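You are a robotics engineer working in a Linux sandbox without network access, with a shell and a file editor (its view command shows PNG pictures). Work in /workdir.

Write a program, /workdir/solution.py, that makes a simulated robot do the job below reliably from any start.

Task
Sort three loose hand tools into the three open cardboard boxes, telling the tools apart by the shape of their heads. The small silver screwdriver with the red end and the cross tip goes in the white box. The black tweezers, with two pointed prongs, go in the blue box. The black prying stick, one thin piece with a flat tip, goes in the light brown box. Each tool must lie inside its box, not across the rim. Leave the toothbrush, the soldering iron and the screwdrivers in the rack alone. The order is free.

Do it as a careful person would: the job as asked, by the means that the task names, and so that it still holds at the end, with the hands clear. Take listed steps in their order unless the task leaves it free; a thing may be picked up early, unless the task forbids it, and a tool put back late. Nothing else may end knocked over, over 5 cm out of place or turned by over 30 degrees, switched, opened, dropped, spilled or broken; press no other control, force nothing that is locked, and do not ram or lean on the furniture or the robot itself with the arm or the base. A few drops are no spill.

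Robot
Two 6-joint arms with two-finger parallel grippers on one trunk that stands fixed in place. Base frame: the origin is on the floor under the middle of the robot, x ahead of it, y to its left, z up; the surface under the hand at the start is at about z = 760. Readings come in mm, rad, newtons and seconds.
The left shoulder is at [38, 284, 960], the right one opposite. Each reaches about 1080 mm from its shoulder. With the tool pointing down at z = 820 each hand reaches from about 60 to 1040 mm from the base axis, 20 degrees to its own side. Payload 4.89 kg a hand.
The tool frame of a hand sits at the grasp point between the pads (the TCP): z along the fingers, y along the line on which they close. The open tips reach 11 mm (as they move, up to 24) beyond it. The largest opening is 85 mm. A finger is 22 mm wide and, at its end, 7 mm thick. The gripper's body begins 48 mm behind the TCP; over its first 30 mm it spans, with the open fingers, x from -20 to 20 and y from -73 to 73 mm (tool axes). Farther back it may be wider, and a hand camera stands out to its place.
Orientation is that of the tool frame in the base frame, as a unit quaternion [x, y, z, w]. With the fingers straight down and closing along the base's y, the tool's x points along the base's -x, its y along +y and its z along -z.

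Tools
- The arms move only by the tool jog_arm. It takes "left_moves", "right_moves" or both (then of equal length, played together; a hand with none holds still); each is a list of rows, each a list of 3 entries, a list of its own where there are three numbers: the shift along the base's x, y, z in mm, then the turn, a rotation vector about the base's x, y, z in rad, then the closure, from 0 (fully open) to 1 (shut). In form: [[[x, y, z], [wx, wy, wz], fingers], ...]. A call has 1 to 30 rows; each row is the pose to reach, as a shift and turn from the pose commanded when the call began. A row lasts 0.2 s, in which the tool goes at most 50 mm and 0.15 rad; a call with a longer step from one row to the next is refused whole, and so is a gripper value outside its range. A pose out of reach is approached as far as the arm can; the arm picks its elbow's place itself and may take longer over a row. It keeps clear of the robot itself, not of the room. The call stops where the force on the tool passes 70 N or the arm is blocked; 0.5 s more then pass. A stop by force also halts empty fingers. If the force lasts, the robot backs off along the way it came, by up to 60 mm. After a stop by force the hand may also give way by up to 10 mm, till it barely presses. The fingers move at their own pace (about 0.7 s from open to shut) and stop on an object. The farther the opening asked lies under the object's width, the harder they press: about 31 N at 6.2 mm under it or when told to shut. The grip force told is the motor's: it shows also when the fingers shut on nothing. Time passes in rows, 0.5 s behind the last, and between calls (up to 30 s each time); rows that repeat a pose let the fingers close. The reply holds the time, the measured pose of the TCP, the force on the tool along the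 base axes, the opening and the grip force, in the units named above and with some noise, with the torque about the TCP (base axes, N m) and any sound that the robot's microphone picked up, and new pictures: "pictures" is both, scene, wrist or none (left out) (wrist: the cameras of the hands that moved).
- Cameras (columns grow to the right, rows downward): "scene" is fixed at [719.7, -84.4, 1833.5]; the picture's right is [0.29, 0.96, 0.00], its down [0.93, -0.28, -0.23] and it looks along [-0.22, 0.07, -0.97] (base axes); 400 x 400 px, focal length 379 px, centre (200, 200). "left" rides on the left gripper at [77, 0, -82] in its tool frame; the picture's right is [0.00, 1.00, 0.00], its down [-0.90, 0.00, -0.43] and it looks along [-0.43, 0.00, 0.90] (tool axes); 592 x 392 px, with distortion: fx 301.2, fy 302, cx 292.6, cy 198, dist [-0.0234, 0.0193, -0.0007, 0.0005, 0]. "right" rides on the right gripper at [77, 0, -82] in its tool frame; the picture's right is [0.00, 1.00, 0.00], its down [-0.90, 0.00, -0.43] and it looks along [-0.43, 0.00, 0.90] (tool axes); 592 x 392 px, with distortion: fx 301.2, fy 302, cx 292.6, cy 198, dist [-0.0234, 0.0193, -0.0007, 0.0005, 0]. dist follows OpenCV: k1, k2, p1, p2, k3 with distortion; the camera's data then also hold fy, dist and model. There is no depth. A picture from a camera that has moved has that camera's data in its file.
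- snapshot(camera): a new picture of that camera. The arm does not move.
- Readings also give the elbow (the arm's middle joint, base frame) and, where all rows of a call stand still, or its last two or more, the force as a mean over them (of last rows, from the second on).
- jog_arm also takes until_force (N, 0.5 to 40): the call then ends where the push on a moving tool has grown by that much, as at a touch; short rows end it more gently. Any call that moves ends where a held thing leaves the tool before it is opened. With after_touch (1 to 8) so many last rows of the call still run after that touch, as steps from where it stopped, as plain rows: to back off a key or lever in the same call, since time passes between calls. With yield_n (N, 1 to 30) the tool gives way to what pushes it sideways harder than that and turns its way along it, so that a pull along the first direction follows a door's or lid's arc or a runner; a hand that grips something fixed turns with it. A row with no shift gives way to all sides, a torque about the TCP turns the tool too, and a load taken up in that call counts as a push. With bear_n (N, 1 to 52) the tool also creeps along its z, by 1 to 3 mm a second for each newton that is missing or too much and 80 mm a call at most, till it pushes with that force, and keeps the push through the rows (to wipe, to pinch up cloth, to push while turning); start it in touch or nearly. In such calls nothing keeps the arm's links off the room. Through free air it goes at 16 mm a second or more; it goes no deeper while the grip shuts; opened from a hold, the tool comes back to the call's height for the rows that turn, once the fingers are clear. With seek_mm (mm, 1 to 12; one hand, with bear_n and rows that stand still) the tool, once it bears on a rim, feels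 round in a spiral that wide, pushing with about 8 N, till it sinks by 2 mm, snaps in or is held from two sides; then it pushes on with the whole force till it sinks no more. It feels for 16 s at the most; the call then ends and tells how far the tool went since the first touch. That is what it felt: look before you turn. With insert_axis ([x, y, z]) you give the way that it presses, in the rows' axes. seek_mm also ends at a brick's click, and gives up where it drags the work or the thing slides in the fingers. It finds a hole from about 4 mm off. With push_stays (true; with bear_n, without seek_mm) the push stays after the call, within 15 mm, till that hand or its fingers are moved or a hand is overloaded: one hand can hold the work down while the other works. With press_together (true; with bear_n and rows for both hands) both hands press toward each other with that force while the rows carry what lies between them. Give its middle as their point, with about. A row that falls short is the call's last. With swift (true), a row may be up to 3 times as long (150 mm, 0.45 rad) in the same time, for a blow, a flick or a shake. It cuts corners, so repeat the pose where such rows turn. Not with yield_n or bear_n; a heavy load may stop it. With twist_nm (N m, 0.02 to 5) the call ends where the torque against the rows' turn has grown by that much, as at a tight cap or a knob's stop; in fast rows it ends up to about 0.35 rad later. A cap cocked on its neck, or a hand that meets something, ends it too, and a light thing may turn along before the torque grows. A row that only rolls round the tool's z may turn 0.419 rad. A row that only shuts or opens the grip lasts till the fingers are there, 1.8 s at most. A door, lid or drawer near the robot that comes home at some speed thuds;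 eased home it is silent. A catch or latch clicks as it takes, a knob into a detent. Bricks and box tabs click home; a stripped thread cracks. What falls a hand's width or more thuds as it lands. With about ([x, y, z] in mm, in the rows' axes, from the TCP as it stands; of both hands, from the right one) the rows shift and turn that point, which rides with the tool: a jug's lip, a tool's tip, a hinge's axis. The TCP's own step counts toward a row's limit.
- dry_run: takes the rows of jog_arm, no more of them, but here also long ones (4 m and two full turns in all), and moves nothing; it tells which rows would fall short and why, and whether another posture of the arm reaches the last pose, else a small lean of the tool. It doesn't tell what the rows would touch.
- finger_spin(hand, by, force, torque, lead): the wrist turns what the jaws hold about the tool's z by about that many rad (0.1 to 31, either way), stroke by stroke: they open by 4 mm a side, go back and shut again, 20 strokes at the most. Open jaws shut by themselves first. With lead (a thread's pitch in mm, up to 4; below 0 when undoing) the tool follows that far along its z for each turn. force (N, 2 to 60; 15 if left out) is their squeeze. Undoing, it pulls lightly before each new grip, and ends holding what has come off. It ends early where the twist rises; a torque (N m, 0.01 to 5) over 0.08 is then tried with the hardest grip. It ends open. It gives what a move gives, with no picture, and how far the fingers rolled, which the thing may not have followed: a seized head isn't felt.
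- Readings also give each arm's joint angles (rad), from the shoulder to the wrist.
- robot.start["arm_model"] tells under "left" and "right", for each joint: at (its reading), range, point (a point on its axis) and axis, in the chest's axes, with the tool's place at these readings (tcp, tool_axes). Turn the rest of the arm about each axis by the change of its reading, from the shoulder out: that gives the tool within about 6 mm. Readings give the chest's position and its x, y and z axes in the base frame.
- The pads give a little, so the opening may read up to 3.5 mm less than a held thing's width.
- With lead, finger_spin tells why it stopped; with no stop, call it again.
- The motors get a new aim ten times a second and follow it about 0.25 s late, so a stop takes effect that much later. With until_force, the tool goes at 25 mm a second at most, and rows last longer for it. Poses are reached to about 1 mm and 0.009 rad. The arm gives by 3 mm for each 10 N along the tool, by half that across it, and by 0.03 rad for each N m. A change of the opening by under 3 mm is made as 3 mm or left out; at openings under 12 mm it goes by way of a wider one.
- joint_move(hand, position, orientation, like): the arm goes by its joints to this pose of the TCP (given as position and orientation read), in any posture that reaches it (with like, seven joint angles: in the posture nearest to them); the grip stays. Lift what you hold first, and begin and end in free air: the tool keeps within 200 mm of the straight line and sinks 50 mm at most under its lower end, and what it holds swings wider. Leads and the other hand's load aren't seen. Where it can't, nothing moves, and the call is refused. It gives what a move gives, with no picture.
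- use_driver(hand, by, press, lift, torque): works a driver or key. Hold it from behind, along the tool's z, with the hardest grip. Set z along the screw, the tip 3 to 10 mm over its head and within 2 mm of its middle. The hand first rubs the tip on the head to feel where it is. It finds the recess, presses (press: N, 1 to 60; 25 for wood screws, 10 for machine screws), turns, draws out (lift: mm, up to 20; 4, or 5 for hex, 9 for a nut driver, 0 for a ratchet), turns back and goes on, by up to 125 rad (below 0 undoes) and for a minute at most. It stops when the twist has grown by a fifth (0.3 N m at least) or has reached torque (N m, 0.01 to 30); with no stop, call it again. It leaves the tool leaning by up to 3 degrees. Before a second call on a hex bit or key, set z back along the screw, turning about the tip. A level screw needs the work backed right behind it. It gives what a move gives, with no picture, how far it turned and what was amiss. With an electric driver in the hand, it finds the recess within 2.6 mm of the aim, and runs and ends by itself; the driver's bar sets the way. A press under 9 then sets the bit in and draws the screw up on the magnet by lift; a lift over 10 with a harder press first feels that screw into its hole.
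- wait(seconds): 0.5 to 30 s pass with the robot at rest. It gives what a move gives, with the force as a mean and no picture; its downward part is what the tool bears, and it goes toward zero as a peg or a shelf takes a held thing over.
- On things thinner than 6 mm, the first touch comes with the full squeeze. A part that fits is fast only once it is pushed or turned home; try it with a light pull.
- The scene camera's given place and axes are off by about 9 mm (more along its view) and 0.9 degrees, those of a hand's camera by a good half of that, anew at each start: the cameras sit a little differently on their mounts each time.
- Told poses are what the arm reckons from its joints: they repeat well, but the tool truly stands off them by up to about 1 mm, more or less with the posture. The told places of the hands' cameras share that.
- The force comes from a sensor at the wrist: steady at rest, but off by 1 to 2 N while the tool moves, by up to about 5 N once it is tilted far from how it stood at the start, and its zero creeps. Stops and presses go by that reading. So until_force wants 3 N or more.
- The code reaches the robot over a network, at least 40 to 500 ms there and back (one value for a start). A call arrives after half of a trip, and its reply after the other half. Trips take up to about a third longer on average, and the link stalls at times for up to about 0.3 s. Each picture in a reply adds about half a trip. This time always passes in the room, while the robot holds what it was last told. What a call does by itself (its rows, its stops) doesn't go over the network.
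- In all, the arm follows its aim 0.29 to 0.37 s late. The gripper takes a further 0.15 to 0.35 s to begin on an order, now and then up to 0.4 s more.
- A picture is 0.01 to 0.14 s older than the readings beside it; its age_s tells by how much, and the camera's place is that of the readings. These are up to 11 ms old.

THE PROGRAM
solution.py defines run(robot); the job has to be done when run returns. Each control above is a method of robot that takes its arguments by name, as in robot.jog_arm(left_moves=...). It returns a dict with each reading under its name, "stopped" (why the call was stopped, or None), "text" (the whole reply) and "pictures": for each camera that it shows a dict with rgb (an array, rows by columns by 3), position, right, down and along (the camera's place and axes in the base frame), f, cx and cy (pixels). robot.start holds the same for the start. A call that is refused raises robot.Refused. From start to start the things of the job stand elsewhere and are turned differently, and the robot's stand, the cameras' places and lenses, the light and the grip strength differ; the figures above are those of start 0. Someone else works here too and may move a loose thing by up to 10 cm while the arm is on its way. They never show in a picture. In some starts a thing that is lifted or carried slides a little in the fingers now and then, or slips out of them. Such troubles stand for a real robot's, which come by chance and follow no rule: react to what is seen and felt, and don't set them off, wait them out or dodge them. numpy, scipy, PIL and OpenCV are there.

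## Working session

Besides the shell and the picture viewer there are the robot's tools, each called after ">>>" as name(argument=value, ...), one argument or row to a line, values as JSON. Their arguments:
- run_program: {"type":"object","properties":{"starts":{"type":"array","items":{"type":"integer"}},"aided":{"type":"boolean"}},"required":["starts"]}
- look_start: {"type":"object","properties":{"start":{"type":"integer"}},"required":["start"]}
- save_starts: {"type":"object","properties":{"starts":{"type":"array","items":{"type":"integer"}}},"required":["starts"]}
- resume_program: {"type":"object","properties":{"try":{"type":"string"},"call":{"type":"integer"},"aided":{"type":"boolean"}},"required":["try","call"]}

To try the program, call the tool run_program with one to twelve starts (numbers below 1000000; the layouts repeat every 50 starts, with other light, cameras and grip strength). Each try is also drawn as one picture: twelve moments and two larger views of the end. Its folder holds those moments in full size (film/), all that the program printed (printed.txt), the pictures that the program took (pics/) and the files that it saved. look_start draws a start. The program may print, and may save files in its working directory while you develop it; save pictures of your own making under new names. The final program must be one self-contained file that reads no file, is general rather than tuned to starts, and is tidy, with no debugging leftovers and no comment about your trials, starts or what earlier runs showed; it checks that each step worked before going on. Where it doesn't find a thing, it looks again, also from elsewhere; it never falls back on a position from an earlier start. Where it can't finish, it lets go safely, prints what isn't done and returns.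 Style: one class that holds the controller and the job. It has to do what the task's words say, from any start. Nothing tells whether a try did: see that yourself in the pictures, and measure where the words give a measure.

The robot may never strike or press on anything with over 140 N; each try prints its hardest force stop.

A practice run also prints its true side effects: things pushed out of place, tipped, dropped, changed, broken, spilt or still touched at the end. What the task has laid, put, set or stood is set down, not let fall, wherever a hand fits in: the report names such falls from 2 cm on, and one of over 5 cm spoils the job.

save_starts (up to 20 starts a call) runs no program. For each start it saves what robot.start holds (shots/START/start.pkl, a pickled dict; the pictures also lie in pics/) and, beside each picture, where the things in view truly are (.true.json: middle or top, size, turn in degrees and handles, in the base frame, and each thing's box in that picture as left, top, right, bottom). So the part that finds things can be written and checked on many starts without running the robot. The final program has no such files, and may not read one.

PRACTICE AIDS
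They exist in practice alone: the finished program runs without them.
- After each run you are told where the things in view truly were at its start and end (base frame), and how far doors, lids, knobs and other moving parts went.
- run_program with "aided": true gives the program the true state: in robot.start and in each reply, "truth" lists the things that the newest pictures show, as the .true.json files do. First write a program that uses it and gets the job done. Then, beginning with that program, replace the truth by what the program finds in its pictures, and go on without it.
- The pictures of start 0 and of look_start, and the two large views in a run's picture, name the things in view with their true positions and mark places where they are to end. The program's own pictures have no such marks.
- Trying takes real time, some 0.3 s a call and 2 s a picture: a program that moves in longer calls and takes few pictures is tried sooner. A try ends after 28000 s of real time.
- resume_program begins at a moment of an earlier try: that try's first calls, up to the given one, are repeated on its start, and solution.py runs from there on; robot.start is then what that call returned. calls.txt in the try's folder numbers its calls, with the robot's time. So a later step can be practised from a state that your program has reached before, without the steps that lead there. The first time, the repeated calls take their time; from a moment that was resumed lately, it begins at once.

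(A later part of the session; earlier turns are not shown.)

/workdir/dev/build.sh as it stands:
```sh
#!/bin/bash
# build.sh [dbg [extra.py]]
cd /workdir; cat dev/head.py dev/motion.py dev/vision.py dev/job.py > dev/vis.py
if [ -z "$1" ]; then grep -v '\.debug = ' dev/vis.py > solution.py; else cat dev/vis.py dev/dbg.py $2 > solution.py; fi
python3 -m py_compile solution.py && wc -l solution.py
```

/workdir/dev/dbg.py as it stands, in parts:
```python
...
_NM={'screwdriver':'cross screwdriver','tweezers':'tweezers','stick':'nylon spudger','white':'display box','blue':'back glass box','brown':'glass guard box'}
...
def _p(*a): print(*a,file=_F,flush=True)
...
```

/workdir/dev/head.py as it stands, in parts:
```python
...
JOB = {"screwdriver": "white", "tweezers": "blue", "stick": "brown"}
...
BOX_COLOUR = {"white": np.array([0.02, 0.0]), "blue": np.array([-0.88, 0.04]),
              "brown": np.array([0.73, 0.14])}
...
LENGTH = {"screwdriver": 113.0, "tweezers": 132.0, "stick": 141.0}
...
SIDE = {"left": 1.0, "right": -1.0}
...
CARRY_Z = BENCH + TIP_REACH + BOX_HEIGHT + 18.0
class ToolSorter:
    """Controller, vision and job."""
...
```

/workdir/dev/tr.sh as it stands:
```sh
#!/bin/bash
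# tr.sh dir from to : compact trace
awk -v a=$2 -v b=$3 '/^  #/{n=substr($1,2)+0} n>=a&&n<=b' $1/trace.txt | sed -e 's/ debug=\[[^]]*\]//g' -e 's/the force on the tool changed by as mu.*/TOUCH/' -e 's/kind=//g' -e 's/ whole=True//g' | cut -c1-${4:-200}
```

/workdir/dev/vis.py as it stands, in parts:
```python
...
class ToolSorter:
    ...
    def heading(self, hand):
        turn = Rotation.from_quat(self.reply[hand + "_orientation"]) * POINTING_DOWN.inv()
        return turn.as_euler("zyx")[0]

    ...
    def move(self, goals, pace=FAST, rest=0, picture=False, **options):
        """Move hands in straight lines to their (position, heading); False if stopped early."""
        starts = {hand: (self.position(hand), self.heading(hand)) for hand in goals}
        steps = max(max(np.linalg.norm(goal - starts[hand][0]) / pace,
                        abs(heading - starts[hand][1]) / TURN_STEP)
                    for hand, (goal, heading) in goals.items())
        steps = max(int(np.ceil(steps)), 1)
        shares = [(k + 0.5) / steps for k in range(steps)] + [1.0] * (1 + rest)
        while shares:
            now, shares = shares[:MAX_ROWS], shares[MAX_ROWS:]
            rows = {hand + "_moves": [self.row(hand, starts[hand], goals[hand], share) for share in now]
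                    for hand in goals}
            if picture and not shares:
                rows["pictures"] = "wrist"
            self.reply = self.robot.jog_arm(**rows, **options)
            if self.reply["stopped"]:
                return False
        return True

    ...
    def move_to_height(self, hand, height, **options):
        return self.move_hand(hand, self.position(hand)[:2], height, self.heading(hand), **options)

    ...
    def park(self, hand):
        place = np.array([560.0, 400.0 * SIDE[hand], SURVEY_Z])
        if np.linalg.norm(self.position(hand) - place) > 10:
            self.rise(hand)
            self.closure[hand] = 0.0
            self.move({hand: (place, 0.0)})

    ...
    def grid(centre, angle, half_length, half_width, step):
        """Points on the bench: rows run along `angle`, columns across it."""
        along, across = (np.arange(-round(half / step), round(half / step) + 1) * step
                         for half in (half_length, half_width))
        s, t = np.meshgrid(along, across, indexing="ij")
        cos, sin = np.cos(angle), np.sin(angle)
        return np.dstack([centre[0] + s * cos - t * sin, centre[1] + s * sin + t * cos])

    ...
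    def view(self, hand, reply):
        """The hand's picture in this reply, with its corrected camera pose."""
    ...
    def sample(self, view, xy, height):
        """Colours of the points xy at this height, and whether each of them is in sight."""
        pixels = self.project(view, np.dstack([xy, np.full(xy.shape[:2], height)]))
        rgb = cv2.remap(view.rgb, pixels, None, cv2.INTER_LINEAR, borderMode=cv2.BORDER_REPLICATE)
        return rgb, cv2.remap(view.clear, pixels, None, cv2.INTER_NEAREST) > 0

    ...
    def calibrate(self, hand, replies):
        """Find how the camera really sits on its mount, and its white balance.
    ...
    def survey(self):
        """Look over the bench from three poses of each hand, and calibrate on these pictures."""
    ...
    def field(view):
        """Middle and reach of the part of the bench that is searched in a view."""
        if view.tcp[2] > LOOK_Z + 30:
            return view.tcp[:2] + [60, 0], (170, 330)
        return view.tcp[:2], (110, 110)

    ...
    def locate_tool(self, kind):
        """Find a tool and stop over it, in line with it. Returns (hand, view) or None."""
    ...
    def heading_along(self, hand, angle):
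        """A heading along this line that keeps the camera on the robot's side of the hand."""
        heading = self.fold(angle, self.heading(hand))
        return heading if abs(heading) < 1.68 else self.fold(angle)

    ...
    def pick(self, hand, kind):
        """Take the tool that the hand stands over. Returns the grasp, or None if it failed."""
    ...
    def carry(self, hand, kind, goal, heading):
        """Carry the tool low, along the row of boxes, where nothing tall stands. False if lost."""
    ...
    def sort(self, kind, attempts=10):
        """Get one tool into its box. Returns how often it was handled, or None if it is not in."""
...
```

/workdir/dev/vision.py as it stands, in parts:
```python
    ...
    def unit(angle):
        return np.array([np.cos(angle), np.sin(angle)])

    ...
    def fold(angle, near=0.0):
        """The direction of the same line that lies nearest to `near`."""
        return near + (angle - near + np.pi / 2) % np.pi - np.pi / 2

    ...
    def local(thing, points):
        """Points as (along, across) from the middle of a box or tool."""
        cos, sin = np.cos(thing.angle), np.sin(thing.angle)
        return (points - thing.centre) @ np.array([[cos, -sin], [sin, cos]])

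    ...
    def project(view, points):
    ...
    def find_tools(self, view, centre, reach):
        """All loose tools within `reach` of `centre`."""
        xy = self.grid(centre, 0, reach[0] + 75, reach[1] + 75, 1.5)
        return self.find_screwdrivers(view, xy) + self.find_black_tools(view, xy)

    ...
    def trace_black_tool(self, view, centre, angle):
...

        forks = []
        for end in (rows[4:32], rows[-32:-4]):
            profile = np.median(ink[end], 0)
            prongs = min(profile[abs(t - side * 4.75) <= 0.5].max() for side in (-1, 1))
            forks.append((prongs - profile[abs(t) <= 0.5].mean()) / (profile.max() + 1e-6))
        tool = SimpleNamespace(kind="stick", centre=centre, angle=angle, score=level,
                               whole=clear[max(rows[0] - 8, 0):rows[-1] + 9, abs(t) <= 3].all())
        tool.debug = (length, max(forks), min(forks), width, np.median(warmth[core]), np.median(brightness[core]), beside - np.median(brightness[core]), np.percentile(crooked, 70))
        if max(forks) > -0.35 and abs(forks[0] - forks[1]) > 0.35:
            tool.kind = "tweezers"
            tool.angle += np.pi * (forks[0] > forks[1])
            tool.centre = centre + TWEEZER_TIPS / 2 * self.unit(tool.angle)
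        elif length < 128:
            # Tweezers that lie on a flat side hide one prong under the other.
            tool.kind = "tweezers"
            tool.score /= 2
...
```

View /workdir/runs/006_start19/film.png

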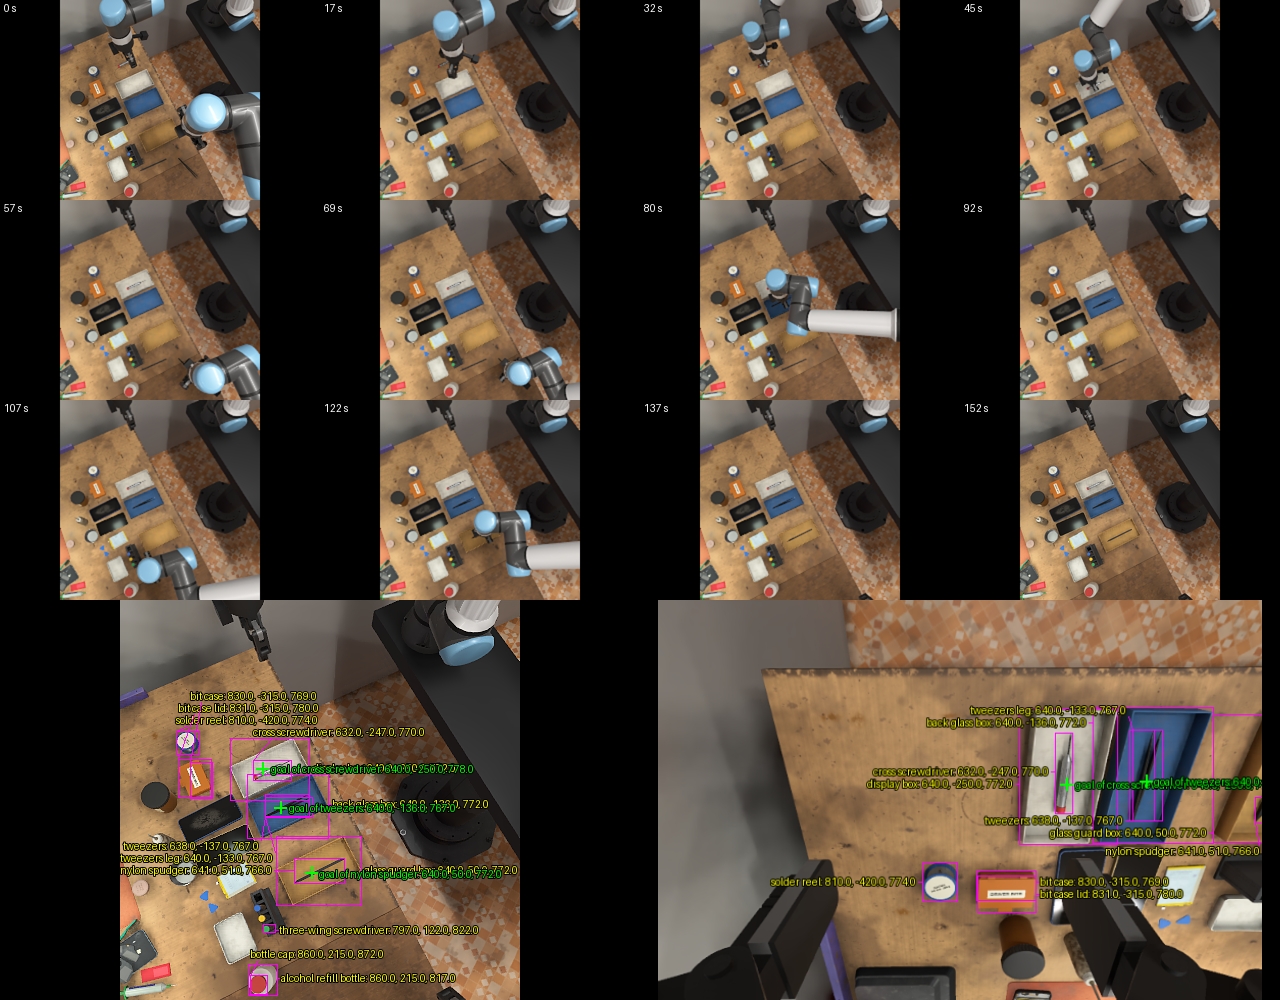

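```bash
cd /workdir && cat > dev/mkdrop.py <<'E'
"""mkdrop.py: writes dev/extra.py from a dict {start: [(kind, box, along, across, deg), ...]} given in dev/scen.py"""
import pickle,sys
exec(open('/workdir/dev/scen.py').read())
tab={tuple(pickle.load(open(f'/workdir/shots/{s}/start.pkl','rb'))['left_position']):v for s,v in SCEN.items()}
open('/workdir/dev/extra.py','w').write('_SCEN='+repr({tuple(map(float,k)):v for k,v in tab.items()})+'''
def _rel(kind,name):
    t,b=_T[_NM[kind]],_T[_NM[name]]
    a=ToolSorter.fold(np.radians(b['yaw'])); d=ToolSorter.local(SimpleNamespace(centre=np.array(b['centre'][:2]),angle=a),np.array(t['centre'][:2]))
    y=np.degrees(ToolSorter.fold(np.radians(t['yaw']+90*(kind=='screwdriver'))-a))
    return f"({d[0]:.0f},{d[1]:.0f},{y:.0f}d,tilt{t['tilt']},z{t['foot_top_z'][0]:.0f}-{t['foot_top_z'][1]:.0f})"
def _main(robot):
    s=ToolSorter(robot); s.survey()
    key=min(_SCEN,key=lambda k:np.linalg.norm(np.subtract(k,robot.start['left_position'])))
    for kind,name,al,ac,deg in _SCEN[key]:
        g=None
        for _ in range(4):
            f=s.locate_tool(kind)
            g=f and s.pick(f[0],kind)
            if g: break
        if not g: print('cannot set up',kind); continue
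        hand=f[0]; b=_T[_NM[name]]; a=s.fold(np.radians(b['yaw']))
        h=s.heading_along(hand,a+np.radians(deg))
        p=np.array(b['centre'][:2])+al*s.unit(a)+ac*s.unit(a+np.pi/2)-g.offset*s.unit(h)
        s.carry(hand,kind,p,h)
        s.closure[hand]=0.5; s.move_to_height(hand,CARRY_Z,rest=6,picture=True)
        n=len(_LOG); _p('DROP',kind,name,al,ac,deg,_rel(kind,name))
        print(f'\\n#{n-1}',kind[:5],name,(al,ac,deg),'->',_rel(kind,name),end=' ')
        before={k:np.array(_T[_NM[k]]['centre']) for k in BOX_COLOUR}
        s.sort(kind)
        print('end',_rel(kind,JOB[kind]),'boxmove',max(int(np.linalg.norm(before[k]-_T[_NM[k]]['centre'])) for k in before),end='')
    print()
    for hand in SIDE: s.park(hand)
''')
E
cat > dev/scen.py <<'E'
SCEN={
 0:[('tweezers','brown',0,0,0),('tweezers','brown',0,38,0),('tweezers','brown',0,45,90),('tweezers','brown',0,0,90),('tweezers','brown',0,-56,0),('tweezers','blue',0,47,10)],
 1:[('stick','brown',0,55,0),('stick','brown',0,47,25),('stick','brown',0,0,90),('stick','brown',-80,0,0),('stick','brown',0,30,50),('stick','brown',0,47,2)],
 9:[('screwdriver','white',0,-58,0),('screwdriver','white',0,-47,20),('screwdriver','white',0,0,90),('screwdriver','white',0,-40,60),('screwdriver','white',0,-47,0)],
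}
E
python3 dev/mkdrop.py && dev/build.sh dbg dev/extra.py
```

```text
943 solution.py
```

>>> run_program(
  starts=[0,1,9],
  aided=true,
)

```text
start 0: the program ran to its end; ended at 875 s after 285 calls; force stops 0; side effects: none; picture: runs/007_start0/film.png
truly, at the start (base frame, mm): cross screwdriver middle [624.0, -392.0, 766.0], turned 90.0 degrees; display box middle [633.0, -264.0, 772.0], turned 46.0 degrees; tweezers middle [625.0, 409.0, 763.0], turned 144.0 degrees; back glass box middle [640.0, -100.0, 772.0], turned -180.0 degrees; nylon spudger middle [538.0, 261.0, 762.0], turned 55.0 degrees; glass guard box middle [602.0, 28.0, 772.0], turned -176.0 degrees; three-wing screwdriver middle [797.0, 122.0, 822.0], turned 90.0 degrees; flat screwdriver middle [797.0, 98.0, 822.0], turned 90.0 degrees; star screwdriver middle [797.0, 74.0, 822.0], turned 90.0 degrees; bottle cap middle [860.0, 215.0, 872.0], turned 30.0 degrees; tweezers leg middle [629.0, 411.0, 763.0], turned to -0.0 degrees (shut 0.0, open 5.0); screwdriver rack middle [795.0, 85.0, 794.0], turned 90.0 degrees; bottle cap middle [890.0, 295.0, 892.0], turned 30.0 degrees; alcohol refill bottle middle [860.0, 215.0, 817.0], turned 30.0 degrees; soldering iron middle [805.0, 383.0, 798.0], turned 90.0 degrees; bit case lid middle [832.0, -315.0, 780.0], turned to -0.0 degrees (shut 0.0, open 110.0)
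truly, at the end (base frame, mm): cross screwdriver middle [624.0, -392.0, 766.0], turned 90.0 degrees; display box middle [633.0, -264.0, 772.0], turned 46.0 degrees; tweezers middle [602.0, 34.0, 787.0], turned 94.0 degrees; back glass box middle [640.0, -100.0, 772.0], turned -180.0 degrees; nylon spudger middle [538.0, 261.0, 762.0], turned 55.0 degrees; glass guard box middle [602.0, 28.0, 772.0], turned -176.0 degrees; soldering iron middle [805.0, 383.0, 798.0], turned 90.0 degrees; bottle cap middle [890.0, 295.0, 892.0], turned 30.0 degrees; solder reel middle [810.0, -420.0, 774.0], turned 110.0 degrees; iron rest middle [805.0, 410.0, 781.0], turned 90.0 degrees; bottle cap middle [860.0, 215.0, 872.0], turned 30.0 degrees; bit case lid middle [832.0, -315.0, 780.0], turned to -0.0 degrees (shut 0.0, open 110.0); soldering dial middle [897.0, 501.0, 844.0], turned to 0.0 degrees (shut 0.0, open 180.0); bit case middle [830.0, -315.0, 769.0], turned 90.0 degrees; distilled water bottle middle [890.0, 295.0, 827.0], turned 30.0 degrees; three-wing screwdriver middle [797.0, 122.0, 822.0], turned 90.0 degrees
truly, parts that move: tweezers leg turns from 0 (shut) to 5 (open) degrees: -0 at the start, -0 to 5.1 on the way, -0 at the end; bit case lid turns from 0 (shut) to 110 (open) degrees: -0 at the start, -0 to -0 on the way, -0 at the end; soldering dial turns from 0 (shut) to 180 (open) degrees: 0 at the start, 0 to 0 on the way, 0 at the end; soldering station button slides from 0 (shut) to 2 (open) mm: -0 at the start, -0 to -0 on the way, -0 at the end

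#13 tweez brown (0, 0, 0) -> (-3,-2,1d,tilt0,z764-771) sort tweezers 1; end (4,-1,1d,tilt0,z764-771) boxmove 0
#37 tweez brown (0, 38, 0) -> (-4,36,2d,tilt0,z764-771) draw_clear; draw_clear; sort tweezers 3; end (1,1,0d,tilt90,z761-772) boxmove 0
#76 tweez brown (0, 45, 90) -> (0,48,89d,tilt90,z761-816) sort tweezers 1; end (-11,1,0d,tilt90,z761-772) boxmove 0
#100 tweez brown (0, 0, 90) -> (0,6,-90d,tilt90,z781-793) sort tweezers None; end (-38,134,-86d,tilt90,z781-793) boxmove 0cannot set up tweezers
cannot set up tweezers

start 1: the program ran to its end; ended at 574 s after 156 calls; force stops 0; side effects: none; picture: runs/007_start1/film.png
truly, at the start (base frame, mm): cross screwdriver middle [674.0, -392.0, 766.0], turned 90.0 degrees; display box middle [636.0, -270.0, 772.0], turned -19.0 degrees; tweezers middle [677.0, 419.0, 763.0], turned 69.0 degrees; back glass box middle [627.0, -87.0, 772.0], turned 177.0 degrees; nylon spudger middle [649.0, 233.0, 762.0], turned -76.0 degrees; glass guard box middle [690.0, 50.0, 772.0], turned -180.0 degrees; three-wing screwdriver middle [847.0, 122.0, 822.0], turned 90.0 degrees; bottle cap middle [910.0, 215.0, 872.0], turned 30.0 degrees; flat screwdriver middle [847.0, 98.0, 822.0], turned 90.0 degrees; star screwdriver middle [847.0, 74.0, 822.0], turned 90.0 degrees; bottle cap middle [940.0, 295.0, 892.0], turned 30.0 degrees; screwdriver rack middle [845.0, 85.0, 794.0], turned 90.0 degrees; alcohol refill bottle middle [910.0, 215.0, 817.0], turned 30.0 degrees; tweezers leg middle [681.0, 415.0, 763.0], turned to -0.0 degrees (shut 0.0, open 5.0); distilled water bottle middle [940.0, 295.0, 827.0], turned 30.0 degrees; soldering iron middle [855.0, 383.0, 798.0], turned 90.0 degrees
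truly, at the end (base frame, mm): cross screwdriver middle [674.0, -392.0, 766.0], turned 90.0 degrees; display box middle [636.0, -270.0, 772.0], turned -19.0 degrees; tweezers middle [677.0, 419.0, 763.0], turned 69.0 degrees; back glass box middle [627.0, -87.0, 772.0], turned 177.0 degrees; nylon spudger middle [686.0, 95.0, 787.0], turned 25.0 degrees; glass guard box middle [691.0, 49.0, 772.0], turned 180.0 degrees; tweezers leg middle [681.0, 415.0, 763.0], turned to -0.0 degrees (shut 0.0, open 5.0); soldering iron middle [855.0, 383.0, 798.0], turned 90.0 degrees; solder reel middle [860.0, -420.0, 774.0], turned 110.0 degrees; iron rest middle [855.0, 410.0, 781.0], turned 90.0 degrees; bottle cap middle [940.0, 295.0, 892.0], turned 30.0 degrees; bottle cap middle [910.0, 215.0, 872.0], turned 30.0 degrees; bit case lid middle [881.0, -315.0, 780.0], turned to -0.0 degrees (shut 0.0, open 110.0)
truly, parts that move: tweezers leg turns from 0 (shut) to 5 (open) degrees: -0 at the start, -0 to -0 on the way, -0 at the end; bit case lid turns from 0 (shut) to 110 (open) degrees: -0 at the start, -0 to -0 on the way, -0 at the end; soldering dial turns from 0 (shut) to 180 (open) degrees: 0 at the start, 0 to 0 on the way, 0 at the end

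#15 stick brown (0, 55, 0) -> (0,55,0d,tilt0,z760-765) draw_clear; sort stick 2; end (1,1,0d,tilt0,z764-769) boxmove 0
#49 stick brown (0, 47, 25) -> (-3,46,25d,tilt0,z785-790) draw_clear; draw_clear; draw_clear; draw_clear; draw_clear; draw_clear; draw_clear; draw_clear; draw_clear; draw_clear; sort stick None; end (-4,46,25d,tilt0,z785-790) boxmove 1draw_clear; draw_clear; draw_clear; draw_clear; cannot set up stick
draw_clear; draw_clear; draw_clear; draw_clear; cannot set up stick
draw_clear; draw_clear; draw_clear; draw_clear; cannot set up stick
draw_clear; draw_clear; draw_clear; draw_clear; cannot set up stick

start 9: the program ran to its end; ended at 490 s after 158 calls; force stops 0; side effects: none; picture: runs/007_start9/film.png
truly, at the start (base frame, mm): cross screwdriver middle [674.0, -342.0, 766.0], turned 90.0 degrees; display box middle [630.0, -174.0, 772.0], turned -177.0 degrees; tweezers middle [673.0, 310.0, 763.0], turned 10.0 degrees; back glass box middle [690.0, -50.0, 772.0], turned -180.0 degrees; nylon spudger middle [701.0, 245.0, 762.0], turned -1.0 degrees; glass guard box middle [683.0, 133.0, 772.0], turned -17.0 degrees; three-wing screwdriver middle [847.0, 172.0, 822.0], turned 90.0 degrees; flat screwdriver middle [847.0, 148.0, 822.0], turned 90.0 degrees; star screwdriver middle [847.0, 124.0, 822.0], turned 90.0 degrees; bottle cap middle [910.0, 265.0, 872.0], turned 30.0 degrees; tweezers leg middle [671.0, 305.0, 763.0], turned to -0.0 degrees (shut 0.0, open 5.0); screwdriver rack middle [845.0, 135.0, 794.0], turned 90.0 degrees; bottle cap middle [940.0, 345.0, 892.0], turned 30.0 degrees; alcohol refill bottle middle [910.0, 265.0, 817.0], turned 30.0 degrees; distilled water bottle middle [940.0,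 345.0, 827.0], turned 30.0 degrees; soldering iron middle [855.0, 433.0, 798.0], turned 90.0 degrees
truly, at the end (base frame, mm): cross screwdriver middle [625.0, -170.0, 770.0], turned -86.0 degrees; display box middle [631.0, -171.0, 772.0], turned -177.0 degrees; tweezers middle [673.0, 310.0, 763.0], turned 10.0 degrees; back glass box middle [690.0, -50.0, 772.0], turned -180.0 degrees; nylon spudger middle [701.0, 245.0, 762.0], turned -1.0 degrees; glass guard box middle [683.0, 133.0, 772.0], turned -17.0 degrees; tweezers leg middle [671.0, 305.0, 763.0], turned to -0.0 degrees (shut 0.0, open 5.0); soldering iron middle [855.0, 433.0, 798.0], turned 90.0 degrees; bottle cap middle [940.0, 345.0, 892.0], turned 30.0 degrees; bottle cap middle [910.0, 265.0, 872.0], turned 30.0 degrees; solder reel middle [860.0, -370.0, 774.0], turned 110.0 degrees; iron rest middle [855.0, 460.0, 781.0], turned 90.0 degrees; three-wing screwdriver middle [847.0, 172.0, 822.0], turned 90.0 degrees
truly, parts that move: tweezers leg turns from 0 (shut) to 5 (open) degrees: -0 at the start, -0 to -0 on the way, -0 at the end; bit case lid turns from 0 (shut) to 110 (open) degrees: -0 at the start, -0 to -0 on the way, -0 at the end; bottle side slides from 0 (shut) to 5 (open) mm: -0 at the start, -0 to -0 on the way, -0 at the end

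#13 screw white (0, -58, 0) -> (2,-57,1d,tilt91,z756-776) draw_clear; draw_clear; sort screwdriver 3; end (-6,1,-2d,tilt91,z762-779) boxmove 0
#50 screw white (0, -47, 20) -> (-13,28,12d,tilt91,z760-780) draw_clear; draw_clear; draw_clear; draw_clear; draw_clear; draw_clear; draw_clear; sort screwdriver 7; end (-15,15,11d,tilt91,z761-780) boxmove 1
#94 screw white (0, 0, 90) -> (-1,-4,87d,tilt93,z776-801) sort screwdriver 1; end (-15,2,-1d,tilt91,z760-780) boxmove 0
#118 screw white (0, -40, 60) -> (-32,-2,56d,tilt82,z762-795) sort screwdriver 1; end (-7,1,0d,tilt91,z761-780) boxmove 0
#142 screw white (0, -47, 0) -> (-11,-115,-9d,tilt91,z757-776) sort screwdriver 1; end (-6,1,1d,tilt91,z761-780) boxmove 0
```

```bash
cd /workdir && dev/tr.sh runs/007_start0 38 62 230 | grep -v see_box; echo ...; grep -n "find_tools" runs/007_start0/trace.txt | sed -n 14,24p | cut -c1-330; ls runs/007_start0/pics | head -40 | tr '\n' ' '
```

```text
  #38 rise left 99.2 [599.1, 66.0, 935.5] w 42.8  
  #39 inspect left 101.1 [600.2, 65.6, 934.3] w 85.2 pic 
       truth tweezers [595.0, 64.0, 767.0] -174.0 0 [764.0, 771.0]
  find_tools [[600.2,65.6],[110,110]] -> [<tweezers centre=[596.2,67.8] angle=3.24 score=1.70>]
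  plan_grasp [] -> <place=[596.5,64.6] along=0.00 spare=-11.2 free_side=1.00 opening=18.5 merit=-11.2>
  #40 draw_clear left 104.8 [597.1, 59.4, 935.1] w 0.0  
  #41 draw_clear left 111.5 [596.9, 59.1, 804.6] w 0.0  
  #42 draw_clear left 113.0 [597.5, 60.1, 794.5] w 0.0  left hand): TOUCH
  #43 draw_clear left 115.8 [598.9, 35.4, 791.4] w 0.0  
  draw_clear [left] -> None
  pick [left,tweezers] -> None
  #44 rise left 117.9 [598.8, 35.5, 935.2] w 0.0  
  #45 inspect left 122.1 [596.2, 67.4, 935.2] w 84.8 pic 
       truth tweezers [595.0, 55.0, 766.0] -173.0 90 [761.0, 772.0]
  find_tools [[596.2,67.4],[110,110]] -> [<stick centre=[599.8,54.6] angle=0.13 score=1.29>]
  #46 search_views left 124.4 [571.1, 67.7, 1079.5] w 84.8 pic 
       truth tweezers [595.0, 55.0, 766.0] -173.0 90 [761.0, 772.0]
  find_tools [[631.1,67.7],[170,330]] -> [<stick centre=[537.6,259.6] angle=0.97 score=1.14>,<tweezers centre=[603.4,55.5] angle=0.13 score=0.63>]
  #47 inspect left 127.0 [603.7, 55.7, 935.0] w 84.8 pic 
       truth tweezers [595.0, 55.0, 766.0] -173.0 90 [761.0, 772.0]
  find_tools [[603.7,55.7],[110,110]] -> [<tweezers centre=[602.0,55.1] angle=0.13 score=0.70>]
  plan_grasp [] -> <place=[602.4,51.9] along=0.00 spare=1.59 free_side=-1.00 opening=18.5 merit=1.59>
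  #48 draw_clear left 130.6 [603.1, 47.1, 935.5] w 0.0  
  #49 draw_clear left 137.4 [603.2, 46.4, 803.9] w 0.0  
  #50 draw_clear left 139.1 [603.6, 46.1, 792.2] w 0.0  left hand): TOUCH
  #51 draw_clear left 141.6 [605.7, 23.8, 792.3] w 0.0  
  draw_clear [left] -> None
  pick [left,tweezers] -> None
  #52 rise left 143.8 [605.7, 23.5, 933.9] w 0.0  
  #53 inspect left 147.9 [601.7, 54.9, 935.3] w 85.2 pic 
       truth tweezers [597.0, 32.0, 766.0] -173.0 90 [761.0, 772.0]
  find_tools [[601.7,54.9],[110,110]] -> [<tweezers centre=[603.1,32.1] angle=0.13 score=0.79>]
  #54 inspect left 149.7 [602.8, 32.2, 934.6] w 85.2 pic 
       truth tweezers [597.0, 32.0, 766.0] -173.0 90 [761.0, 772.0]
  find_tools [[602.8,32.2],[110,110]] -> [<tweezers centre=[603.6,32.2] angle=0.13 score=0.81>]
  plan_grasp [] -> <place=[603.8,30.1] along=0.00 spare=6.19 free_side=-1.00 opening=20.7 merit=6.19>
  #55 pick left 155.7 [604.5, 32.3, 832.5] w 30.0 pic 
       truth tweezers [597.0, 32.0, 766.0] -173.0 90 [761.0, 772.0]
  find_tools [[604.5,32.3],[15,15]] -> [<stick centre=[601.3,32.0] angle=0.13 score=1.55>]
  plan_grasp [] -> <place=[603.8,30.1] along=0.00 spare=6.07 free_side=-1.00 opening=20.6 merit=6.07>
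  #56 pick left 157.4 [603.6, 29.9, 826.8] w 20.8  
  #57 pick left 160.4 [603.5, 29.5, 788.1] w 20.8  (left hand): TOUCH
  #58 pick left 161.5 [603.3, 29.7, 788.8] w 20.8  
  #59 set_fingers left 163.5 [603.6, 30.6, 788.9] w 6.8  
  #60 pick left 165.2 [603.9, 30.8, 826.9] w 6.8  
  pick [left,tweezers] -> <place=[603.8,30.1] along=0.00 spare=6.07 free_side=-1.00 opening=20.6 merit=6.07 heading=0.13 offset=-0.00>
  #61 carry left 167.6 [617.9, -99.9, 826.6] w 6.8 pic 
       truth tweezers [612.0, -100.0, 804.0] -179.0 91 [799.0, 809.0]
  held_offset [0.01,tweezers] -> -3.50
  #62 carry left 169.2 [646.6, -99.7, 826.7] w 6.8 pic 
       truth tweezers [640.0, -100.0, 804.0] -180.0 91 [798.0, 810.0]
...
99:  find_tools [[600.2,65.6],[110,110]] -> [<kind=tweezers centre=[596.2,67.8] angle=3.24 score=1.70 whole=True debug=[124.5,-0.11,-0.87,8.00,0.46,2.95,1.62,0.43]>]
112:  find_tools [[596.2,67.4],[110,110]] -> [<kind=stick centre=[599.8,54.6] angle=0.13 score=1.29 whole=True debug=[129.0,-0.95,-0.97,5.50,0.10,3.53,0.77,0.06]>]
115:  find_tools [[631.1,67.7],[170,330]] -> [<kind=stick centre=[537.6,259.6] angle=0.97 score=1.14 whole=True debug=[136.5,-0.53,-0.81,7.00,0.02,3.96,0.69,0.14]>,<kind=tweezers centre=[603.4,55.5] angle=0.13 score=0.63 whole=True debug=[118.5,-0.92,-0.97,4.50,0.17,3.68,0.81,0.09]>]
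118:  find_tools [[603.7,55.7],[110,110]] -> [<kind=tweezers centre=[602.0,55.1] angle=0.13 score=0.70 whole=True debug=[122.5,-0.88,-0.98,5.50,0.09,3.55,0.82,0.07]>]
131:  find_tools [[601.7,54.9],[110,110]] -> [<kind=tweezers centre=[603.1,32.1] angle=0.13 score=0.79 whole=True debug=[126.5,-0.88,-0.93,5.50,0.10,3.47,1.08,0.06]>]
134:  find_tools [[602.8,32.2],[110,110]] -> [<kind=tweezers centre=[603.6,32.2] angle=0.13 score=0.81 whole=True debug=[124.0,-0.86,-0.89,5.50,0.10,3.50,1.11,0.07]>]
140:  find_tools [[604.5,32.3],[15,15]] -> [<kind=stick centre=[601.3,32.0] angle=0.13 score=1.55 whole=True debug=[130.5,-0.67,-0.87,6.00,0.09,3.38,1.09,0.11]>]
161:  find_tools [[642.5,-99.1],[110,110]] -> [<kind=tweezers centre=[647.5,-99.9] angle=0.02 score=0.80 whole=True debug=[123.0,-0.90,-0.95,5.50,-0.06,3.47,1.02,0.15]>]
168:  find_tools [[647.9,-100.5],[110,110]] -> [<kind=tweezers centre=[646.4,-99.9] angle=0.02 score=0.79 whole=True debug=[125.0,-0.90,-0.92,5.50,-0.06,3.49,1.01,0.11]>]
172:  find_tools [[646.1,-99.9],[15,15]] -> [<kind=stick centre=[644.1,-100.5] angle=0.01 score=1.71 whole=True debug=[132.0,-0.81,-0.85,6.50,-0.02,3.20,1.11,0.37]>]
189:  find_tools [[598.8,73.2],[110,110]] -> [<kind=tweezers centre=[599.1,67.7] angle=1.64 score=0.76 whole=True debug=[111.5,-0.90,-0.93,5.50,0.16,3.29,1.16,0.08]>]
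000_left.json 000_left.png 000_right.json 000_right.png 000_scene.json 000_scene.png 001_left.json 001_left.png 001_right.json 001_right.png 002_left.json 002_left.png 002_right.json 002_right.png 003_left.json 003_left.png 003_right.json 003_right.png 007_left.json 007_left.png 008_left.json 008_left.png 016_left.json 016_left.png 018_left.json 018_left.png 020_left.json 020_left.png 022_left.json 022_left.png 030_left.json 030_left.png 032_left.json 032_left.png 033_left.json 033_left.png 037_left.json 037_left.png 038_left.json 038_left.png 
```

```bash
cd /workdir && cat > dev/strips.py <<'E'
"""strips.py out.png run:call[,call] ... : rectified strips of the black tools round truth, plus width profile"""
import sys,pickle,numpy as np,cv2
sys.path.insert(0,'/workdir/dev')
from vis import *
_C={}
def load(run):
    if run not in _C:
        L=pickle.load(open(f'/workdir/runs/{run}/log.pkl','rb'))
        s=ToolSorter(SimpleNamespace(start=L[0]))
        for h in SIDE: s.calibrate(h,L[1:4])
        _C[run]=(s,L)
    return _C[run]
def truth(L,k,name):
    for j in range(k,-1,-1):
        for t in L[j].get('truth',[]):
            if t['name']==name: return t
if __name__=='__main__':
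    ims=[]
    for a in sys.argv[2:]:
        run,name,ks=a.split(':'); s,L=load(run)
        name={'t':'tweezers','s':'nylon spudger','d':'cross screwdriver'}[name]
        for k in map(int,ks.split(',')):
            h=list(L[k]['pictures'])[0]; v=s.view(h,L[k]); t=truth(L,k,name)
            ang=np.radians(t['yaw']+90*(name[0]=='c'))
            rgb,_=s.sample(v,s.grid(t['centre'],ang,90,16,0.25),t['centre'][2])
            im=np.clip(rgb*1.2,0,255).astype(np.uint8).transpose(1,0,2)[...,::-1].copy()
            cv2.putText(im,f'{run[4:]} #{k} {name[:6]} tilt{t["tilt"]}',(2,12),0,0.45,(0,255,255),1); ims.append(im)
    if len(ims)%2: ims.append(ims[0]*0)
    cv2.imwrite(sys.argv[1],np.vstack([np.hstack(ims[i:i+2]) for i in range(0,len(ims),2)]))
E
grep -n "inspect\|search" runs/007_start0/trace.txt | awk '{printf "%s ",$2}' | cut -c1-300; echo; grep "inspect" runs/007_start1/trace.txt | awk '{printf "%s ",$1}' | cut -c1-200; python3 dev/strips.py /tmp/a.png 007_start0:t:5,39,45,54,55,67,78,102 007_start1:s:5,17,51,38
```

```text
#5 #15 #27 #28 #39 #45 #46 #47 #53 #54 #66 #67 #78 #91 #92 #102 #103 #104 #105 #106 #107 #108 #109 #110 #111 #112 #113 #114 #116 #118 #120 #121 #122 #124 #125 #126 #127 #128 #129 #130 #131 #132 #133 #134 #135 #137 #139 #141 #142 #143 #145 #146 #147 #148 #149 #150 #151 #152 #153 #154 #156 #158 #160 #

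#5 #17 #23 #24 #38 #39 #51 #55 #59 #63 #67 #71 #75 #79 #83 #87 #91 #92 #96 #100 #104 #108 #112 #116 #120 #124 #128 #132 #136 #140 #144 #148 #152 
```

View /tmp/a.png

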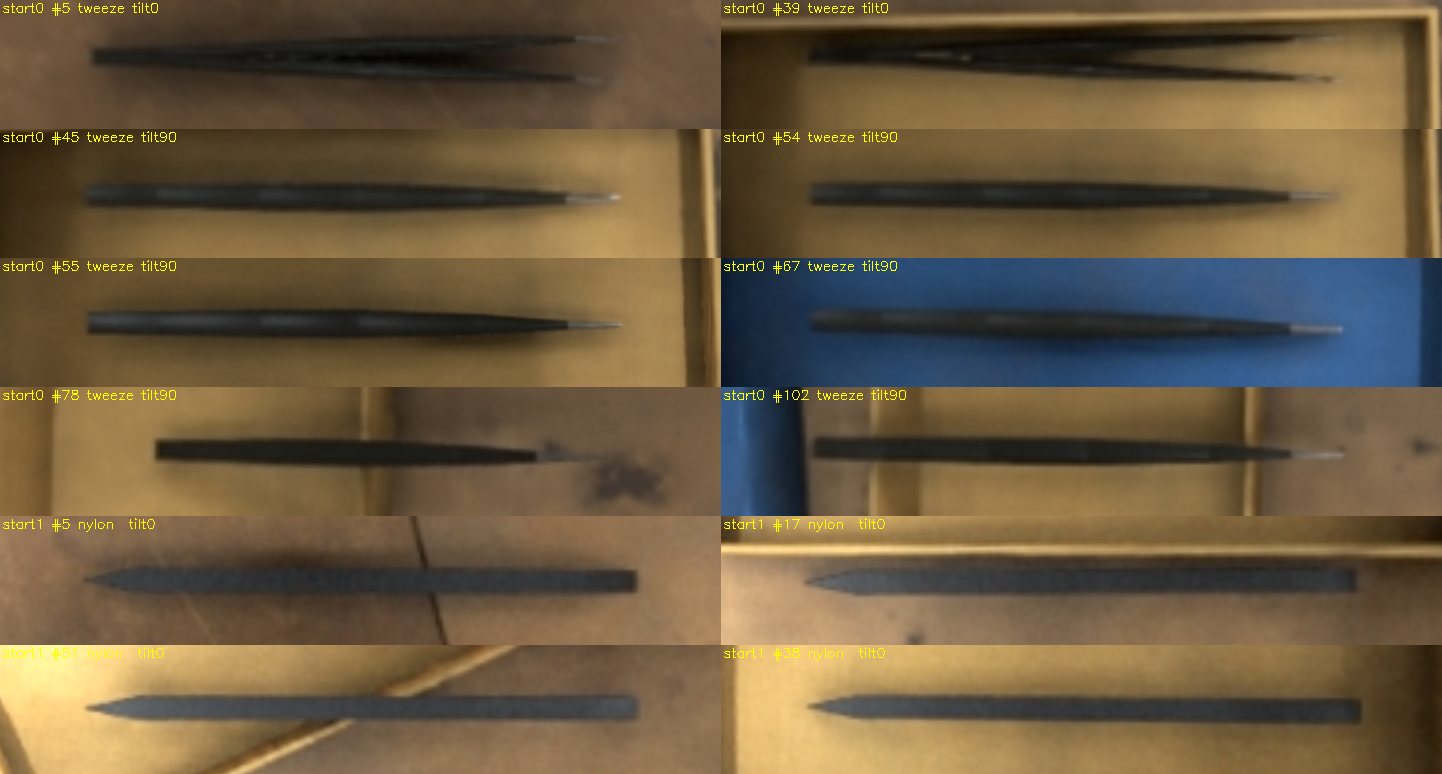

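```bash
cd /workdir && python3 - <<'E'
import re
s=open('dev/vision.py').read()
s=s.replace("""        tool.debug = (length, max(forks), min(forks), width,""","""        mass = np.maximum(ink[rows] - 0.3 * strength[rows, None], 0).sum(1) / strength[rows].clip(0.3)
        n = len(rows)
        tool.debug = (length, max(forks), min(np.median(mass[24:56]), np.median(mass[-56:-24])) / np.median(mass[n // 2 - 30:n // 2 + 30]), width,""")
open('dev/vision.py','w').write(s)
E
dev/build.sh dbg dev/extra.py
cat > dev/t3.py <<'E'
import sys,glob,os,collections
sys.path.insert(0,'/workdir/dev')
from strips import *
from multiprocessing import Pool
def one(run):
    s,L=load(run); out=[]; seen=set()
    for k,l in enumerate(L):
        if k==0 or not l.get('pictures') or 'truth' not in l: continue
        for h in l['pictures']:
            if h=='scene' or l[h+'_gripper_width']<28: continue
            v=s.view(h,l); key=(h,tuple(np.round(v.tcp/10)),round(s.heading(h),1),str([t['centre'] for t in l['truth'] if t['name'] in('tweezers','nylon spudger')]))
            if key in seen: continue
            seen.add(key)
            for t in s.find_tools(v,*s.field(v)):
                if t.kind=='screwdriver' or not t.whole: continue
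                m=None
                for n in('tweezers','nylon spudger'):
                    tr=truth(L,k,n)
                    if tr and np.linalg.norm(np.array(tr['centre'][:2])-t.centre)<35: m=tr
                cls='false' if not m else m['name'][:5]+('_side' if abs(m['tilt'])>45 else '')+('_up' if m['centre'][2]>772 else '')
                z='far' if v.tcp[2]>960 else 'near' if v.tcp[2]<900 else 'look' if abs(s.local(t,v.tcp[:2])[1])<12 else 'off'
                out.append((cls,z,run,k,t.kind,t.score,*t.debug))
    return out
if __name__=='__main__':
    runs=[os.path.basename(r) for a in sys.argv[1:] for r in sorted(glob.glob('/workdir/runs/'+a)) if os.path.exists(r+'/log.pkl')]
    R=sum(Pool(os.cpu_count()).map(one,runs),[]); pickle.dump(R,open('/tmp/t3.pkl','wb'))
    G=collections.defaultdict(list)
    for r in R: G[r[:2]].append(r)
    for g in sorted(G):
        a=np.array([r[6:9] for r in G[g]]); p=lambda c:' '.join(f'{x:.2f}' if c else f'{x:.0f}' for x in np.percentile(a[:,c],[0,10,50,90,100]))
        print(g,len(a),dict(collections.Counter(r[4] for r in G[g])),'| len',p(0),'| fork',p(1),'| taper',p(2))
E
nproc; time python3 dev/t3.py '00[4567]_start*'
```

```text
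945 solution.py
2
('false', 'off') 4 {'tweezers': 1, 'stick': 3} | len 111 124 159 163 164 | fork -0.82 -0.78 -0.61 -0.09 0.09 | taper 1.09 1.09 1.13 1.31 1.37
('nylon', 'far') 57 {'stick': 57} | len 130 132 136 137 148 | fork -0.90 -0.85 -0.72 -0.61 -0.50 | taper 0.74 0.92 0.96 1.01 1.10
('nylon', 'look') 54 {'stick': 54} | len 136 136 137 138 138 | fork -0.87 -0.84 -0.79 -0.66 -0.50 | taper 0.85 0.91 0.99 1.04 1.12
('nylon', 'near') 16 {'stick': 16} | len 134 135 136 138 140 | fork -0.85 -0.84 -0.79 -0.73 -0.45 | taper 0.80 0.85 0.92 0.99 1.00
('nylon', 'off') 11 {'stick': 11} | len 136 136 136 139 140 | fork -0.81 -0.77 -0.69 -0.65 -0.55 | taper 0.83 0.92 0.95 0.98 1.05
('nylon_side', 'far') 1 {'stick': 1} | len 137 137 137 137 137 | fork -0.86 -0.86 -0.86 -0.86 -0.86 | taper 1.00 1.00 1.00 1.00 1.00
('nylon_side', 'look') 4 {'stick': 4} | len 134 134 138 140 140 | fork -0.81 -0.79 -0.73 -0.72 -0.72 | taper 0.96 0.96 0.97 1.03 1.06
('nylon_side', 'off') 1 {'stick': 1} | len 138 138 138 138 138 | fork -0.76 -0.76 -0.76 -0.76 -0.76 | taper 0.91 0.91 0.91 0.91 0.91
('nylon_up', 'look') 6 {'stick': 6} | len 150 150 151 151 152 | fork -0.87 -0.85 -0.81 -0.78 -0.78 | taper 0.97 0.97 1.00 1.03 1.03
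('nylon_up', 'near') 1 {'stick': 1} | len 164 164 164 164 164 | fork -0.76 -0.76 -0.76 -0.76 -0.76 | taper 1.03 1.03 1.03 1.03 1.03
('tweez', 'far') 57 {'tweezers': 57} | len 102 109 115 118 120 | fork -0.08 0.09 0.37 0.62 0.82 | taper 0.52 0.59 0.68 0.76 0.85
('tweez', 'look') 55 {'tweezers': 55} | len 106 111 118 121 124 | fork -0.11 0.35 0.52 0.77 0.87 | taper 0.42 0.47 0.59 0.84 0.98
('tweez', 'near') 15 {'tweezers': 15} | len 116 119 120 123 128 | fork -0.23 0.20 0.57 0.82 0.89 | taper 0.59 0.60 0.94 1.28 1.34
('tweez', 'off') 10 {'tweezers': 10} | len 116 116 120 122 123 | fork 0.61 0.68 0.82 0.91 0.93 | taper 0.58 0.60 0.68 0.81 0.93
('tweez_side', 'far') 1 {'tweezers': 1} | len 118 118 118 118 118 | fork -0.92 -0.92 -0.92 -0.92 -0.92 | taper 0.78 0.78 0.78 0.78 0.78
('tweez_side', 'look') 6 {'tweezers': 6} | len 122 123 123 124 125 | fork -0.90 -0.90 -0.88 -0.87 -0.86 | taper 0.59 0.61 0.64 0.71 0.77
('tweez_side', 'near') 3 {'stick': 3} | len 130 130 130 132 132 | fork -0.82 -0.82 -0.81 -0.70 -0.67 | taper 0.55 0.56 0.60 0.61 0.61
('tweez_side', 'off') 2 {'stick': 1, 'tweezers': 1} | len 126 127 128 129 129 | fork -0.95 -0.94 -0.91 -0.89 -0.88 | taper 0.58 0.58 0.62 0.65 0.66
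('tweez_side_up', 'far') 6 {'tweezers': 6} | len 120 120 123 126 126 | fork -0.94 -0.91 -0.84 -0.71 -0.70 | taper 0.59 0.63 0.76 0.87 0.92
('tweez_side_up', 'look') 8 {'tweezers': 1, 'stick': 7} | len 112 124 130 132 134 | fork -0.99 -0.97 -0.94 -0.89 -0.86 | taper 0.59 0.60 0.65 0.69 0.71
('tweez_side_up', 'near') 2 {'tweezers': 2} | len 106 109 117 125 128 | fork -0.95 -0.94 -0.91 -0.87 -0.86 | taper 0.64 0.64 0.66 0.68 0.69
('tweez_side_up', 'off') 5 {'stick': 5} | len 128 128 128 131 132 | fork -0.98 -0.97 -0.96 -0.95 -0.95 | taper 0.61 0.62 0.65 0.66 0.67
real	1m8.761s
user	2m6.224s
sys	0m5.936s
```

```bash
cd /workdir && python3 - <<'E'
import pickle,numpy as np
R=pickle.load(open('/tmp/t3.pkl','rb'))
for r in R:
    if r[0]=='false' or (r[0][:5]=='nylon' and r[8]<0.86) or (r[0].startswith('tweez_side') and r[8]>0.75): print(*r[:5],*np.round(r[5:],2))
E
```

```text
nylon look 004_start1 35 stick 1.25 137.0 -0.79 0.85 7.0 0.01 3.77 0.71 0.15
nylon near 005_start11 35 stick 1.18 136.5 -0.76 0.85 6.5 0.01 3.53 0.6 0.12
false off 005_start6 18 tweezers 0.78 111.0 0.09 1.16 4.5 -0.08 4.21 0.42 0.98
nylon near 006_start1 35 stick 1.28 135.5 -0.85 0.85 7.0 0.01 3.61 0.83 0.19
nylon near 006_start16 34 stick 1.28 135.0 -0.82 0.8 7.0 0.02 3.55 0.7 0.38
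tweez_side far 007_start0 46 tweezers 0.63 118.5 -0.92 0.78 4.5 0.17 3.68 0.81 0.09
tweez_side look 007_start0 92 tweezers 0.8 123.5 -0.87 0.77 5.5 -0.06 3.46 1.02 0.1
tweez_side_up far 007_start0 103 tweezers 0.83 125.5 -0.87 0.75 6.5 0.12 3.61 1.13 0.21
nylon far 007_start0 111 stick 1.09 147.5 -0.83 0.74 7.0 0.01 3.82 0.58 0.17
tweez_side_up far 007_start0 111 tweezers 0.87 119.5 -0.8 0.81 7.0 0.17 3.57 1.31 0.26
tweez_side_up far 007_start0 113 tweezers 0.78 126.0 -0.73 0.76 7.0 0.12 3.6 1.05 0.22
tweez_side_up far 007_start0 116 tweezers 0.66 120.5 -0.7 0.92 8.5 0.17 3.96 0.85 0.32
nylon near 007_start1 15 stick 1.24 135.5 -0.83 0.86 8.5 0.05 3.67 0.87 0.32
nylon off 007_start1 23 stick 1.21 135.5 -0.74 0.83 6.5 0.02 3.91 0.73 0.15
nylon look 007_start1 24 stick 1.16 136.0 -0.8 0.85 6.5 0.0 4.03 0.72 0.1
false off 007_start9 96 stick 0.97 163.5 -0.52 1.1 6.0 0.49 3.73 0.99 0.38
false off 007_start9 97 stick 0.97 155.0 -0.82 1.37 5.25 0.42 3.76 0.9 0.2
false off 007_start9 121 stick 0.87 162.5 -0.69 1.09 4.5 0.39 3.79 0.82 0.26
```

```bash
cd /workdir && cat > dev/show.py <<'E'
"""show.py out.png run:call,call ... : raw pictures with detections"""
import sys
sys.path.insert(0,'/workdir/dev')
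from strips import *
ims=[]
for a in sys.argv[2:]:
    run,ks=a.split(':'); s,L=load(run)
    for k in map(int,ks.split(',')):
        h=list(L[k]['pictures'])[0]; v=s.view(h,L[k]); im=np.clip(v.rgb,0,255).astype(np.uint8)[...,::-1].copy()
        for t in s.find_tools(v,*s.field(v)):
            e=[s.project(v,np.r_[t.centre+d*LENGTH[t.kind]/2*s.unit(t.angle),764]).astype(int) for d in(-1,1)]
            for p in e: cv2.circle(im,tuple(map(int,p)),5,(0,255,0),1)
            cv2.putText(im,f'{t.kind[:3]} {t.score:.2f}',tuple(map(int,e[0]+6)),0,0.45,(0,255,255),1)
        cv2.putText(im,f'{run} #{k}',(2,12),0,0.45,(0,255,255),1); ims.append(im)
if len(ims)%2: ims.append(ims[0]*0)
cv2.imwrite(sys.argv[1],np.vstack([np.hstack(ims[i:i+2]) for i in range(0,len(ims),2)]))
E
python3 dev/show.py /tmp/a.png 007_start9:96,121,52 005_start6:18
```

```text
(no output)
```

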